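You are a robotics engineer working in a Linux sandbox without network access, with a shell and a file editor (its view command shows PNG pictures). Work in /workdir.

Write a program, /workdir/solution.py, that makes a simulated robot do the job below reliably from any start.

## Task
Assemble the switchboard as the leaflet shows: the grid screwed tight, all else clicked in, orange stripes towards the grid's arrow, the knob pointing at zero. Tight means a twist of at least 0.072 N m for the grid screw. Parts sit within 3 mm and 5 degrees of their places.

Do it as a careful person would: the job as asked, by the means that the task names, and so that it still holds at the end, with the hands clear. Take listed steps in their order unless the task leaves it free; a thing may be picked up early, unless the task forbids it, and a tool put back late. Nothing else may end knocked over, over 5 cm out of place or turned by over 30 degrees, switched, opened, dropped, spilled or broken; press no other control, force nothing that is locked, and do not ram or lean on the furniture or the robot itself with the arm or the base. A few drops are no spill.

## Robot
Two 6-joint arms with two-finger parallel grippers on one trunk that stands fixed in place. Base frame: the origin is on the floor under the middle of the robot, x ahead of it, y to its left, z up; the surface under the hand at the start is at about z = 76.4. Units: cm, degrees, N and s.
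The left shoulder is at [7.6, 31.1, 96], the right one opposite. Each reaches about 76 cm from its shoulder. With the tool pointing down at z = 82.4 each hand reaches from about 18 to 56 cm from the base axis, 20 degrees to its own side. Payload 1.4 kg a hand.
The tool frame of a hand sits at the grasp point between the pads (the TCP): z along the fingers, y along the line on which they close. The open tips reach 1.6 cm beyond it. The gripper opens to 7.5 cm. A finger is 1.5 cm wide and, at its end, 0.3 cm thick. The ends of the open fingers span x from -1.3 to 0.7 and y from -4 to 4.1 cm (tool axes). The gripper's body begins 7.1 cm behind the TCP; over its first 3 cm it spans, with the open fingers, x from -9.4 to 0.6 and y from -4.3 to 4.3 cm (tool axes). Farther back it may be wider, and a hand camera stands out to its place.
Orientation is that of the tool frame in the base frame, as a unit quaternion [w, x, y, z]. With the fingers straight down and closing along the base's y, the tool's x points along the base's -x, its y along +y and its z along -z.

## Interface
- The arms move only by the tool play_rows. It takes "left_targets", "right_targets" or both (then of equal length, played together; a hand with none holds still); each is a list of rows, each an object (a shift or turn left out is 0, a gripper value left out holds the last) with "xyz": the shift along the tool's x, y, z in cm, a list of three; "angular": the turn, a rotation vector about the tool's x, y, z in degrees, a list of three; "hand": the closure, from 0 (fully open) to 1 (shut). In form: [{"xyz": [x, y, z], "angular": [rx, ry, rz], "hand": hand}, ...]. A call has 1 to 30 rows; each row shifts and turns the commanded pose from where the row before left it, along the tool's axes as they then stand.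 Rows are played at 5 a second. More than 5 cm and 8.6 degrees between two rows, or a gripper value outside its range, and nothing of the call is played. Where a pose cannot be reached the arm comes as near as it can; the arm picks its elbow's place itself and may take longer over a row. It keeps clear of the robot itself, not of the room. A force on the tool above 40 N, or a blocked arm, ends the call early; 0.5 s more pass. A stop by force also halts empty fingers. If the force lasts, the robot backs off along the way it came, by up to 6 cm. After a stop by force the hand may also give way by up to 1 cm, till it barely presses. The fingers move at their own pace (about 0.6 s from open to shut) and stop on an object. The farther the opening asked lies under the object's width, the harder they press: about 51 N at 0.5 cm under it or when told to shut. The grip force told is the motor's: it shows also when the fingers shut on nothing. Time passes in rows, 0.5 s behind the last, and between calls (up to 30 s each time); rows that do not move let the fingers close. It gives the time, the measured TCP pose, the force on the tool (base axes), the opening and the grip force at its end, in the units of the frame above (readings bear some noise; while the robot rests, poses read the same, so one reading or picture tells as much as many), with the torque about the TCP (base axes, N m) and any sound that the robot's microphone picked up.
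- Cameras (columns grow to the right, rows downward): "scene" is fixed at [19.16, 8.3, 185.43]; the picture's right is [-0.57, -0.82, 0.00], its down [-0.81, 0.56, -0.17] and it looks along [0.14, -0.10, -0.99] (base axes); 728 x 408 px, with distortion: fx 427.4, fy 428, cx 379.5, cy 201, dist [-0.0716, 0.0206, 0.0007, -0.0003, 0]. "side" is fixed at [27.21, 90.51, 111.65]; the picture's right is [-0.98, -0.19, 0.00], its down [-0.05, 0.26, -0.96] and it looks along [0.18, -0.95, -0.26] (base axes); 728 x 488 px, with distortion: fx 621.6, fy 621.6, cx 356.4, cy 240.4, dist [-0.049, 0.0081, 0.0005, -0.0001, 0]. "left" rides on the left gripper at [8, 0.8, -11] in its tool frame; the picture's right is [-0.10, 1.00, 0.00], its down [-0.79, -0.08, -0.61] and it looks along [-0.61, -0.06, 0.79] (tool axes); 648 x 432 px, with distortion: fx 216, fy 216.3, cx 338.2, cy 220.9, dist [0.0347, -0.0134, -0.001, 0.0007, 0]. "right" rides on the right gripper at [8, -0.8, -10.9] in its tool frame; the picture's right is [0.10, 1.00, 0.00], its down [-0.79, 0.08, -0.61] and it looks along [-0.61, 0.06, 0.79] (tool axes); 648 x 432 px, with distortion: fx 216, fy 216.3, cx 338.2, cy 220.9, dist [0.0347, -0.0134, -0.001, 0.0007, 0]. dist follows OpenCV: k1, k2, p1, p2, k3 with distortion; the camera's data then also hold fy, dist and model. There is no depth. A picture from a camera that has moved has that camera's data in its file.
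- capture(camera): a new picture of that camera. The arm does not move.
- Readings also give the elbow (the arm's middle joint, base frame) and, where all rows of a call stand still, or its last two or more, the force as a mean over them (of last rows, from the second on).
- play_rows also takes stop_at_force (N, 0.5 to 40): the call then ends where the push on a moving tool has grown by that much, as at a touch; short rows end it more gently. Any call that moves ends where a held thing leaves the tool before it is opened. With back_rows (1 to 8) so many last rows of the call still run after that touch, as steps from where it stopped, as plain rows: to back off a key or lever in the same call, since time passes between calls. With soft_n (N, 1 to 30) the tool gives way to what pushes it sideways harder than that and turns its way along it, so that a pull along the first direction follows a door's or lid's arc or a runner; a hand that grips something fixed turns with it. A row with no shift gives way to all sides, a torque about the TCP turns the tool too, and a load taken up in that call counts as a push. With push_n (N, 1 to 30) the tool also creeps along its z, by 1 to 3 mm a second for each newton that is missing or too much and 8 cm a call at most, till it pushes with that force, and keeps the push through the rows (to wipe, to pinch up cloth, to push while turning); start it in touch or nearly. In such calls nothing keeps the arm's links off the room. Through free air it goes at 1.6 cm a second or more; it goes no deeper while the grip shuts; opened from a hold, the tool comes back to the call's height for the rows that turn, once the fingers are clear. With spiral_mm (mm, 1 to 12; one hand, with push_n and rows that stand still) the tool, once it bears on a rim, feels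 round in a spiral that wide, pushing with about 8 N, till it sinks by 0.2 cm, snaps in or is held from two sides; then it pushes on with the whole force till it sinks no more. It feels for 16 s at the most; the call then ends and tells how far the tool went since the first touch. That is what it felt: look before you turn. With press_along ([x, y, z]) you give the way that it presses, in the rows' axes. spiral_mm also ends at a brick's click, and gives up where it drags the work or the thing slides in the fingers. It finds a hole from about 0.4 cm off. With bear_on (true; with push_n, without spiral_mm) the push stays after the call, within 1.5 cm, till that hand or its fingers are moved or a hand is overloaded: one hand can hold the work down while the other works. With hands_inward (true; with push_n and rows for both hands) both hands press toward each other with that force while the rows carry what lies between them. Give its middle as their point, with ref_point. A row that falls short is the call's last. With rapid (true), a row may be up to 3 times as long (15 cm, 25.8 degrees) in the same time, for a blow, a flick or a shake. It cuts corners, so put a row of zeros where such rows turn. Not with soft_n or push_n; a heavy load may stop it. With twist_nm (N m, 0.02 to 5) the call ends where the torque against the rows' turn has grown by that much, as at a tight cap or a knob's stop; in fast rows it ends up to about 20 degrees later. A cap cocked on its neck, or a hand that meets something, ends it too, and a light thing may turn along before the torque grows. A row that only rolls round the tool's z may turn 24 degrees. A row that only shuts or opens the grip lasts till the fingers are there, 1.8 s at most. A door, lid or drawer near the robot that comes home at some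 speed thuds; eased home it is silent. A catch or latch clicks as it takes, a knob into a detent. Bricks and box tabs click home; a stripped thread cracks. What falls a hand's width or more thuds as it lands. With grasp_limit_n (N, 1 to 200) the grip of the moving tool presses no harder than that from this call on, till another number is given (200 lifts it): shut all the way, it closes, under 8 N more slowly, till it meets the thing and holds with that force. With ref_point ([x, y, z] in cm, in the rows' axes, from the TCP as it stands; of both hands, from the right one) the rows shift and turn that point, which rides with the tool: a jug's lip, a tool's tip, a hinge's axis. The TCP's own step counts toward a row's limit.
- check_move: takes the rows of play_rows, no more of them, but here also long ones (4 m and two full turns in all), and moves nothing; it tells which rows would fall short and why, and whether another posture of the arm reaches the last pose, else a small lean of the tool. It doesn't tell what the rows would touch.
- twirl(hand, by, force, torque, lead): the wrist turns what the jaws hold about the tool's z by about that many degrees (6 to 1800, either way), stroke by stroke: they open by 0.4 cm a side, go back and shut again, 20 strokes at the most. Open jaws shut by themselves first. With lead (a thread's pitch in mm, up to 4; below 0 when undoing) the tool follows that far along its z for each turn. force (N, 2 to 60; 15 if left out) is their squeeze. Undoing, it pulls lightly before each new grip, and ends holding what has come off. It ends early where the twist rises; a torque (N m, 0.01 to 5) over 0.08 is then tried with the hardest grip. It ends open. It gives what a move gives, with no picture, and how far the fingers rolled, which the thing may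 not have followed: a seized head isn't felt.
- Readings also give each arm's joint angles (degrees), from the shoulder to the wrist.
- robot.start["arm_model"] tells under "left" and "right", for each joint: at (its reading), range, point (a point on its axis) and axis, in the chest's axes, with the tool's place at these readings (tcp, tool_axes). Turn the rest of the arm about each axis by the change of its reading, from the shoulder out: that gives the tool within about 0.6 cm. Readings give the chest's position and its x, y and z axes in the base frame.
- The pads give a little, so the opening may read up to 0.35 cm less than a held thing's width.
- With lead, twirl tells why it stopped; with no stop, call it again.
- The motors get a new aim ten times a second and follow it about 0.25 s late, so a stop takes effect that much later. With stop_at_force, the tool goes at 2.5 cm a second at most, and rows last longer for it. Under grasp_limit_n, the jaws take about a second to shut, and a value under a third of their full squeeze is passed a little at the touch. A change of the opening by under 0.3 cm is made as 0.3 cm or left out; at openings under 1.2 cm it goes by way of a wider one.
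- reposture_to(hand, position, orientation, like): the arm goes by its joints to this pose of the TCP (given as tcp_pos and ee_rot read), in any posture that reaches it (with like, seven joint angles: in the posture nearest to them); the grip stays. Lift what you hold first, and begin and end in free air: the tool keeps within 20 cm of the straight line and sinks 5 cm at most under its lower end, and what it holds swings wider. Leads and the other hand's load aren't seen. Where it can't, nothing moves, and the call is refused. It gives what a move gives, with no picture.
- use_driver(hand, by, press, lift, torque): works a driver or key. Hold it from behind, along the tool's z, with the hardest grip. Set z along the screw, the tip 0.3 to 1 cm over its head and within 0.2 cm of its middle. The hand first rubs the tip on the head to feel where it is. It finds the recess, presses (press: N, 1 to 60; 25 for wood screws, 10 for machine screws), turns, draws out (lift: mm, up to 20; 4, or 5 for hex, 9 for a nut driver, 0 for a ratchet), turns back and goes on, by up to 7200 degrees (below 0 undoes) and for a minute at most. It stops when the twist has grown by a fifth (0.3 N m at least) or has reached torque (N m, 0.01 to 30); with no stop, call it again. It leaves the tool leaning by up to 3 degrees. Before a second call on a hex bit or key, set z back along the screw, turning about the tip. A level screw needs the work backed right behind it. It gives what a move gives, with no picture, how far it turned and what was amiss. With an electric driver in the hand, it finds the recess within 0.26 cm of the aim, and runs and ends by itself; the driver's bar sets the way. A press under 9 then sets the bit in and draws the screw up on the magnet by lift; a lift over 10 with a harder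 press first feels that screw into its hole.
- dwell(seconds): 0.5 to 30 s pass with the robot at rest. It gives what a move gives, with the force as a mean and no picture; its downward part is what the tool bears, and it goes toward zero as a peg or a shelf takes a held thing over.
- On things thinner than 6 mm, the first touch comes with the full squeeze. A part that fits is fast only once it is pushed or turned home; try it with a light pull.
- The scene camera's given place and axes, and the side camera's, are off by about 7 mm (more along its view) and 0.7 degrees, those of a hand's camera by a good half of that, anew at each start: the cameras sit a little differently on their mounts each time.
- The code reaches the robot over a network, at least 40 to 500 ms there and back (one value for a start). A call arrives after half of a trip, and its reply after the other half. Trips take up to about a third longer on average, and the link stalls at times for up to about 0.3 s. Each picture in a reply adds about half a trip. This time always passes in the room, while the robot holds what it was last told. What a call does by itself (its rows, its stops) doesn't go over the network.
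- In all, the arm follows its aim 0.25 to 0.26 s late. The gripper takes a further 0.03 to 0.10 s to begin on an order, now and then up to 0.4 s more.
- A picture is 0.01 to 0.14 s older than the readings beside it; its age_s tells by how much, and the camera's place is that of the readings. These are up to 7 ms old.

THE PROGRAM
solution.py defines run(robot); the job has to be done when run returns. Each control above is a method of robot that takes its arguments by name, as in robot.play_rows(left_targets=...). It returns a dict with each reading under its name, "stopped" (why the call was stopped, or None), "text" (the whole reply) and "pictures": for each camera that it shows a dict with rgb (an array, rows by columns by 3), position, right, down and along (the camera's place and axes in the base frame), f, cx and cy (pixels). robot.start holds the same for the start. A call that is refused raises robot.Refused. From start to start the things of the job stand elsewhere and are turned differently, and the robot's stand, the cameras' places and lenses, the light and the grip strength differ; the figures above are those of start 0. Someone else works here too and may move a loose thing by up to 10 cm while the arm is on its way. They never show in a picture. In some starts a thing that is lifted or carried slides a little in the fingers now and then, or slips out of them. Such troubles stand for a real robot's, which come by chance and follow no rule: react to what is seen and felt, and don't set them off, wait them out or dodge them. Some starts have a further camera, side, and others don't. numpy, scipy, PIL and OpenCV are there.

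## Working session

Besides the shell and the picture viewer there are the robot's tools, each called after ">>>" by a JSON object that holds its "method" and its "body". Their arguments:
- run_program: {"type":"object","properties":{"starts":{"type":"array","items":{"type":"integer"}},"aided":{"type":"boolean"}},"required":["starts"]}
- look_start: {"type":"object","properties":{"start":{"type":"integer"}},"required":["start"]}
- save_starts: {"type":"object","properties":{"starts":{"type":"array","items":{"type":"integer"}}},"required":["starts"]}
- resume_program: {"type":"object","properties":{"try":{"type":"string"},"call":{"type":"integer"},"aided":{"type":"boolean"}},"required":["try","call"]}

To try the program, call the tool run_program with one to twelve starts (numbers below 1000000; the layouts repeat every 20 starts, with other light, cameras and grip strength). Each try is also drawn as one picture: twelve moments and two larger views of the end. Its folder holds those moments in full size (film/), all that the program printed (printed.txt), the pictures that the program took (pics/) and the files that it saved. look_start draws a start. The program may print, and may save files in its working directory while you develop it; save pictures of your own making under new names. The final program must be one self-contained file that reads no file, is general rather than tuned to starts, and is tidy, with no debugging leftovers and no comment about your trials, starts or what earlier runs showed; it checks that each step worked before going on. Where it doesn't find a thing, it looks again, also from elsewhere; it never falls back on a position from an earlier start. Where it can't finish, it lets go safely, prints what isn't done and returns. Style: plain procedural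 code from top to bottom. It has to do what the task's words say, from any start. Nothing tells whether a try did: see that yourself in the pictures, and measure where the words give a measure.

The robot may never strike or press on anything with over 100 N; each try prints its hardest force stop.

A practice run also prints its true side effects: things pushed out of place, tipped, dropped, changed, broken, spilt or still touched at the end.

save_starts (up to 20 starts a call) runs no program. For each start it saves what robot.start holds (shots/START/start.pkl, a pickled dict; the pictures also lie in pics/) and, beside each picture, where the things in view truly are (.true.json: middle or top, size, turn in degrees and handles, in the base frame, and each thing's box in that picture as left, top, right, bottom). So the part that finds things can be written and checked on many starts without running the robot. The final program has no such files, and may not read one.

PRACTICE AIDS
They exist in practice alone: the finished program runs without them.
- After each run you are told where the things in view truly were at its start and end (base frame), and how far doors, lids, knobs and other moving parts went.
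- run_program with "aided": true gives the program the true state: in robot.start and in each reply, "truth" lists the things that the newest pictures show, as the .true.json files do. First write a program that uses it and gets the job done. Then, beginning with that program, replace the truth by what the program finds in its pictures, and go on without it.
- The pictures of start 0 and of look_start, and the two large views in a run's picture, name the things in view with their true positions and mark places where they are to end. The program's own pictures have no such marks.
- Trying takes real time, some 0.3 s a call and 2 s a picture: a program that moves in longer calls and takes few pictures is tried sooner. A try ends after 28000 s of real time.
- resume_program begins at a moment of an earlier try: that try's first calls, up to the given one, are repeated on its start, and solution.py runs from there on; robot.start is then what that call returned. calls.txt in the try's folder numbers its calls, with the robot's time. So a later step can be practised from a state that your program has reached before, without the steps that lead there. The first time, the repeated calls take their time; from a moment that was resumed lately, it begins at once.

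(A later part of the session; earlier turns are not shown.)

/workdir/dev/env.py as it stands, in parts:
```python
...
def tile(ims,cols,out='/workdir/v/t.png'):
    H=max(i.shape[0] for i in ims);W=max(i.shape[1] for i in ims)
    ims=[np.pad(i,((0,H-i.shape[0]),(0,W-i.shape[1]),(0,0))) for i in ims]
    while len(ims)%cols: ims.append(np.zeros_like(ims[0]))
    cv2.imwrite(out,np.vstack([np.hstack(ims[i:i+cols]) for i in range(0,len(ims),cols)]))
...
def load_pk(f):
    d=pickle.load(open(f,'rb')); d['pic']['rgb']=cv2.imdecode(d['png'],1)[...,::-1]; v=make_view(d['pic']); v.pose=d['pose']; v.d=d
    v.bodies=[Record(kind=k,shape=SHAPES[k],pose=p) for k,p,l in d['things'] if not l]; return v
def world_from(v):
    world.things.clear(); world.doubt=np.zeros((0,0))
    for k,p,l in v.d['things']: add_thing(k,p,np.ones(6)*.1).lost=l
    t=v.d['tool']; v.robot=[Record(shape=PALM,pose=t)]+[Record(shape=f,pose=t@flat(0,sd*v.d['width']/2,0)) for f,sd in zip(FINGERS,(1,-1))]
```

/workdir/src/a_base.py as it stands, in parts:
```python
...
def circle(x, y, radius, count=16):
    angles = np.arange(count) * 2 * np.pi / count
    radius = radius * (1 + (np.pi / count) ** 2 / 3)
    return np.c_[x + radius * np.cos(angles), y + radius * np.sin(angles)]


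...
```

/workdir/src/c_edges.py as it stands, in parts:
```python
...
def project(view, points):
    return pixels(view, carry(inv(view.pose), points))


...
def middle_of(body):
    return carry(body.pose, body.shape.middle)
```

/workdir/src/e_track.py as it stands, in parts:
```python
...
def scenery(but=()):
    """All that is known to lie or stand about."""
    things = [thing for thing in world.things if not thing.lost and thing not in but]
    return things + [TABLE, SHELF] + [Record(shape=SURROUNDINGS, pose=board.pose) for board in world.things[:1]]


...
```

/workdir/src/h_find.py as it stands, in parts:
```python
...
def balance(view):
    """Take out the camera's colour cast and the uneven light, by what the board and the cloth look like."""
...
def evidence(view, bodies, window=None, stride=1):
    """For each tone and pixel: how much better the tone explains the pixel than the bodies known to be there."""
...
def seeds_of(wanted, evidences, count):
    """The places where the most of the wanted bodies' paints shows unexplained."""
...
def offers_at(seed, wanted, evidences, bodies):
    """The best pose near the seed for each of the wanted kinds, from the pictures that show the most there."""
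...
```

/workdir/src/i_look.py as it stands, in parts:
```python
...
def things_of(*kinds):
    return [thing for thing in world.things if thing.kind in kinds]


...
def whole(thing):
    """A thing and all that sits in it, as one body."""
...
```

```bash
cd /workdir
for s in 4 1; do ./lg 033 $s | grep -v '\. p' | sed -n '/seek screw screw/,$p' | grep -v -E 'press|grid|afresh|AUDIT' | head -16 | cut -c1-130; done; ./fn seeds_of screw_at refit_screw grey_patches
```

```text
c52 seek screw screw
c56 seek -> True
c56 screw[48.1, -17.2, 80.3] yaw 6 tilt 46 TRUE d[6.04 14.91 -2.75] yaw -0 tilt 0
c56 screw[50.0, -21.0, 79.1] yaw -78 tilt 78 TRUE d[4.17 18.71 -1.48] yaw -0 tilt 0
c61 plan left HOME cost 0.9 tilt 6 hold 6 w1.3 open 2.9 pad [0.15 1.35] away [0. 0. 3.5]
c72 take True w 1.3 g 55.2 slip [0.09 0. -0.02 0.2 -0.15 -0.07] TRUE d[0. 0.03 -0.13] yaw -0 tilt 0
c79 line_up True off [0. 0.03 0.82 -0.1 0.04 -0.35] TRUE d[0.13 -0.04 0.04] yaw -0 tilt 1
c84 put_home True off [0.04 0.09 0.01 0.22 -0.33 -0.12] TRUE d[0.06 0.01 0.04] yaw -0 tilt 0
c84 FIT screw
c89 inspect True screw[50.1, -17.6, 79.9] yaw -84 tilt 76 TRUE d[4.06 15.35 -2.34] yaw -0 tilt 0
c89 plan right HOME cost 1.9 tilt 52 hold 24 w0.8 open 2.4 pad [0.52 1.42] away [0. 0. 3.5]
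c92 refit 0.12 cov 101 [-0.09 -0.14 -0.07 0.61 0.03 0.]
c93 take False w 2.38 g 0.0
c97 inspect False screw[50.1, -17.6, 79.9] yaw -84 tilt 76 TRUE d[4.32 15.33 -2.21] yaw 0 tilt 0
c97 seek screw
c101 seek -> True
c74 seek screw screw
c90 seek -> True
c90 screw[60.0, -12.3, 79.0] yaw 30 tilt 75 TRUE d[-2.01 9.59 -1.28] yaw -1 tilt 0
c90 screw[77.6, -14.7, 76.7] yaw -14 tilt 79 TRUE d[-19.65 11.96 1.02] yaw -1 tilt 0
c95 plan left HOME cost 0.9 tilt 6 hold 6 w1.3 open 2.9 pad [0.15 1.35] away [0. 0. 3.5]
c105 take True w 1.29 g 56.5 slip [-0.03 -0. -0.07 -0.06 -0.17 -0.01] TRUE d[-0.02 0.03 0.07] yaw -1 tilt 0
c112 line_up True off [0.02 -0.03 0.86 -0.1 -0.16 -0.07] TRUE d[0.08 0.01 -0.] yaw -1 tilt 0
c117 put_home True off [-0.01 0.08 0.03 0.04 -0.01 -0.01] TRUE d[0.01 0.02 0.03] yaw -1 tilt 0
c117 FIT screw
c122 inspect False screw[60.0, -12.3, 79.0] yaw 30 tilt 75 TRUE d[-1.99 9.62 -1.26] yaw -1 tilt 0
c122 seek screw
c138 seek -> True
c138 screw[59.9, -22.0, 79.0] yaw -173 tilt 75 TRUE d[-1.96 19.17 -1.24] yaw -1 tilt 0
c142 inspect False screw[59.9, -22.0, 79.0] yaw -173 tilt 75 TRUE d[-1.94 19.2 -1.24] yaw -1 tilt 0
c146 inspect False screw[59.9, -22.0, 79.0] yaw -173 tilt 75 TRUE d[-1.93 19.24 -1.23] yaw -1 tilt 0
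c146 seek screw
def seeds_of(wanted, evidences, count):
    """The places where the most of the wanted bodies' paints shows unexplained."""
    radius = np.mean([body.shape.radius for body in wanted])
    paints = np.unique(np.concatenate([body.shape.paints for body in wanted]))
    cell, corner = min(0.4, radius / 4), np.array([5.0, -75.0])
    heap, seen = np.zeros((2, int(88 / cell), int(150 / cell)), np.float32)
    for each in evidences:
        gain = each.gains[np.r_[2 * paints, 2 * paints + 1]].max(0)
        depth = np.minimum(each.depth, 200) + min(0.45 * radius, 1.6) / np.minimum(each.rays[..., 2], -0.2)
        cells = ((each.view.pose[:2, 3] + each.rays[..., :2] * depth[..., None] - corner) / cell).astype(int)
        near = depth < 45 if radius > 1 else depth * norm(each.rays, axis=-1) < 31
        good = (gain != 0) & near & ((cells >= 0) & (cells < heap.shape)).all(-1)
        np.add.at(heap, tuple(cells[good].T), np.maximum(gain[good] - 0.5, 0))
        np.add.at(seen, tuple(cells[good].T), 1)
    heap, seen = (cv2.GaussianBlur(each, (0, 0), 0.42 * radius / cell) for each in (heap, seen))
    heap, seeds = heap / (seen + 0.25), []
    while len(seeds) < count and heap.max() > 0.05:
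        row, column = np.unravel_index(heap.argmax(), heap.shape)
        seeds.append(np.r_[corner + cell * (np.array([row, column]) + 0.5), BOARD_Z + 0.3 * min(radius, 4)])
        cv2.circle(heap, (int(column), int(row)), int(1.15 * radius / cell), 0, -1)
    return seeds

def screw_at(seed, evidences, height_at):
    """The screw that best fits the grey outlines near the seed: lying, on its head, leaning, or in the strip."""
    patches, steps, starts, found = grey_patches(seed, evidences, 1.2), np.linspace(-0.5, 0.5, 5), [], []
    for tilt, lowest, leeway in ((78, 0, 2), (180, 0, 2), (40, -0.6, 15), (115, 0.6, 15)):
        states = lattice(seed[0] + steps, seed[1] + steps, [0], [tilt], range(0, 360, 360 if tilt == 180 else 20))
        states[:, 2] = height_at(screw_frames(states) @ (0, 0, lowest, 1))
        misses = screw_misfit(screw_frames(states), np.zeros((1, 2 * len(patches))), patches)
        starts.append((states[(misses ** 2).sum(1).argmin()], (1, 1, 0.06, leeway, 50), 1 + leeway / 70))
    starts += [(np.r_[hole, 0, 0], (0.12, 0.12, 0.05, 1, 1), 0.7)
               for hole in carry(world.things[0].pose, STRIP_HOLES) if norm(hole - seed) < 1.3]
    for start, doubts, odds in starts:
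        found.append(fit_screw(lambda states: screw_frames(start + states * doubts), np.zeros(5), patches, 0.06))
        found[-1].cost *= odds
    return min(found, key=lambda each: each.cost)

def refit_screw(screw, view):
    """The screw as one more picture shows it. In the fingers it may have slid and tipped."""
    head, middle = carry(screw.pose, (0, 0, 1.4)), middle_of(screw)
    patches = grey_patches(middle, [evidence(view, scenery([screw]), window_round(view, middle, 2.4))], 0.55)
    held, tip_shows = screw.holder is not None, angle_between(screw.pose[:3, 2], view.pose[:3, 3] - head) > 20
    axes = np.diag((0.09, 0.09, 0.07, 1, 1, 4 * tip_shows))
    if held:
        axes = both_axes(tool_of(screw.holder)) * (0.1, 0.02, 0.1, 2 * tip_shows, 4 * tip_shows, 0.5 * tip_shows)

    def frames_of(states):
        twists = states @ axes.T
        spins = Rotation.from_rotvec(np.radians(twists[:, 3:])).as_matrix()
        return poses(head + twists[:, :3] + spins @ (middle - head), spins @ screw.pose[:3, :3])

    starts = lattice((0, -3, 3), [0], [0], [0], (0, -2, 2), [0])[:9 if held else 1]
    return min((fit_screw(frames_of, start, patches, 0.015, 0.075 * held) for start in starts), key=lambda each: each.cost)

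def grey_patches(point, evidences, leeway):
    """For each picture: the camera's pose, the sight lines that pass near the point unhindered,
    and how steel-grey each looks."""
    patches = []
    for each in evidences:
        rays, gain = unit(each.rays.reshape(-1, 3)), each.gains[2 * PAINT["steel"]].ravel()
        line, free = point - each.view.pose[:3, 3], (each.depth * norm(each.rays, axis=-1)).ravel()
        near = (norm(np.cross(rays, line), axis=1) < 1.7) & (gain != 0) & (free > norm(line) - leeway)
        patches.append((each.view.pose, np.float32(rays[near]), 0.5 + gain[near] / 4))
    return patches
```

```bash
cd /workdir && for s in 0 1 4 9 15 19; do echo $s $(V=1 ./lg 033 $s | sed -n '/seek screw screw/,/seek ->/p' | grep -o ' p[0-9]*' | tr -d '\n'); ./lg 033 $s | grep -A30 'seek screw screw' | grep -A2 -m1 'seek ->' | tail -2 | cut -c1-100; done; cat > dev/t44.py <<'E'
# t44.py RUN START n n : replay the screw search; draws the steel evidence
from env import *
import env
d=glob.glob(f'/workdir/runs/{sys.argv[1]}*start{sys.argv[2]}')[0]
views=[load_pk(f'{d}/p{int(n):03d}.pk') for n in sys.argv[3:]]; [world_from(v) for v in views]
for t in things_of('screw'): t.lost=True
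for v in views: balance(v)
E=[evidence(v,scenery()) for v in views]; W=[whole(t) for t in things_of('screw')]; ims=[]
S=seeds_of(W,E,9)
for s in S: print(s[:2].round(1),[(middle_of(o).round(1).tolist(),round(o.total),round(o.covered),round(o.share,2)) for o in offers_at(s,W,E,scenery())])
for v,e in zip(views,E):
    im=np.clip(v.rgb[...,::-1]*1.2,0,255).astype('u1'); g=e.gains[2*PAINT['steel']]; im[g>.5]=im[g>.5]//2+np.uint8((0,127,0))
    for s in S: cv2.circle(im,tuple(project(v,s).astype(int).tolist()),14,(255,0,0),1)
    ims.append(im)
tile(ims,2)
E
cd dev; python t44.py 033 4 $(V=1 ../lg 033 4 | sed -n '/seek screw screw/,/seek ->/p' | grep -o ' p[0-9]*' | head -2| tr -d 'p\n')
```

```text
0 p31 p32 p33 p34
c69 screw[66.2, -12.0, 79.9] yaw 106 tilt 79 TRUE d[-2.99 9.61 -1.36] yaw 0 tilt 0
c69 screw[51.4, -10.8, 79.7] yaw 3 tilt 77 TRUE d[11.81 8.38 -1.21] yaw 0 tilt 0
1 p38 p39 p40 p41 p42 p43 p44
c90 screw[60.0, -12.3, 79.0] yaw 30 tilt 75 TRUE d[-2.01 9.59 -1.28] yaw -1 tilt 0
c90 screw[77.6, -14.7, 76.7] yaw -14 tilt 79 TRUE d[-19.65 11.96 1.02] yaw -1 tilt 0
4 p29 p30
c56 screw[48.1, -17.2, 80.3] yaw 6 tilt 46 TRUE d[6.04 14.91 -2.75] yaw -0 tilt 0
c56 screw[50.0, -21.0, 79.1] yaw -78 tilt 78 TRUE d[4.17 18.71 -1.48] yaw -0 tilt 0
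9 p25 p26 p27 p28 p29 p30 p31 p32 p33 p34
c69 screw[61.0, -32.7, 80.7] yaw 179 tilt 180 TRUE d[2.72 25.76 -1.8] yaw 0 tilt 0
c69 screw[61.9, -32.3, 80.2] yaw -72 tilt 78 TRUE d[1.85 25.33 -1.35] yaw 0 tilt 0
15 p25 p26
c49 screw[67.6, -30.5, 79.6] yaw -154 tilt 77 TRUE d[0.2 4.06 -1.87] yaw 1 tilt 78
c49 screw[71.3, -34.1, 79.6] yaw -99 tilt 78 TRUE d[-3.51 7.63 -1.9] yaw 1 tilt 78
19 p25 p26
c50 screw[52.9, -10.3, 80.3] yaw 32 tilt 40 TRUE d[4.62 8.06 -3.18] yaw 41 tilt 78
c50 screw[53.8, -11.6, 78.4] yaw 25 tilt 51 TRUE d[3.67 9.34 -1.24] yaw 41 tilt 78
[ 49.4 -19.5] [([48.4, -18.0, 80.4], 126, 52, np.float64(0.82))]
[ 55.8 -10.9] [([56.2, -10.2, 79.0], 476, 170, np.float64(0.4))]
[47.4 -9.9] []
[ 49.2 -20.8] [([48.7, -19.2, 80.0], 185, 81, np.float64(0.66))]
[ 49.4 -21.7] [([49.9, -21.2, 79.0], 189, 66, np.float64(0.59))]
[ 49.2 -25.9] [([48.6, -25.7, 79.1], 375, 132, np.float64(0.56))]
[ 46.5 -10.2] []
[ 44.2 -10.9] [([44.2, -9.9, 80.0], 1448, 522, np.float64(0.46))]
[ 50.4 -21.5] [([49.9, -21.1, 79.1], 178, 62, np.float64(0.91))]
```

View /workdir/v/t.png

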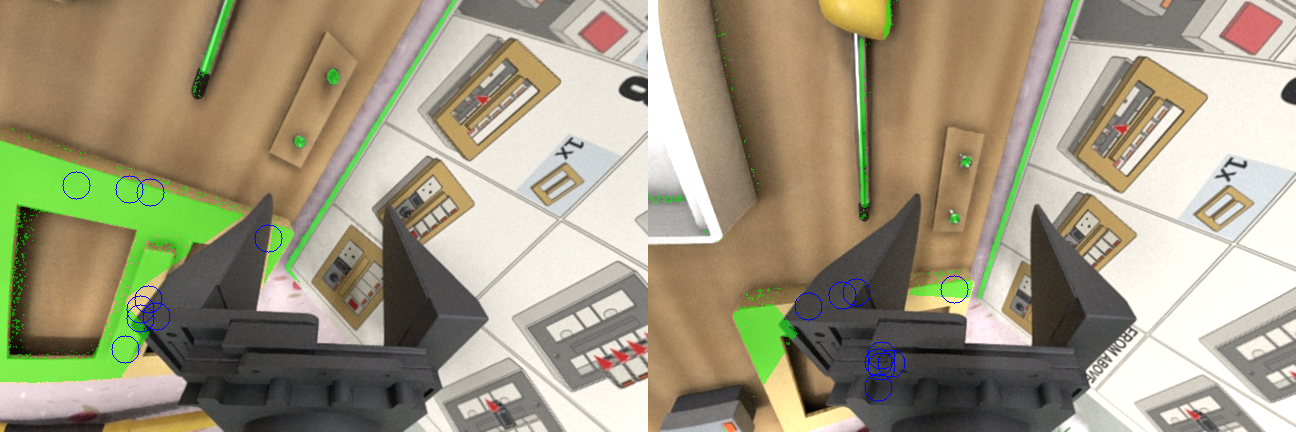

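```bash
cd /workdir; wc -l src/*.py
```

```text
   178 src/a_base.py
   106 src/b_models.py
   128 src/c_edges.py
   110 src/d_arms.py
   272 src/e_track.py
   117 src/f_moves.py
   155 src/g_ways.py
   428 src/h_find.py
   224 src/i_look.py
   208 src/j_plan.py
   313 src/k_work.py
    43 src/l_run.py
  2282 total
```

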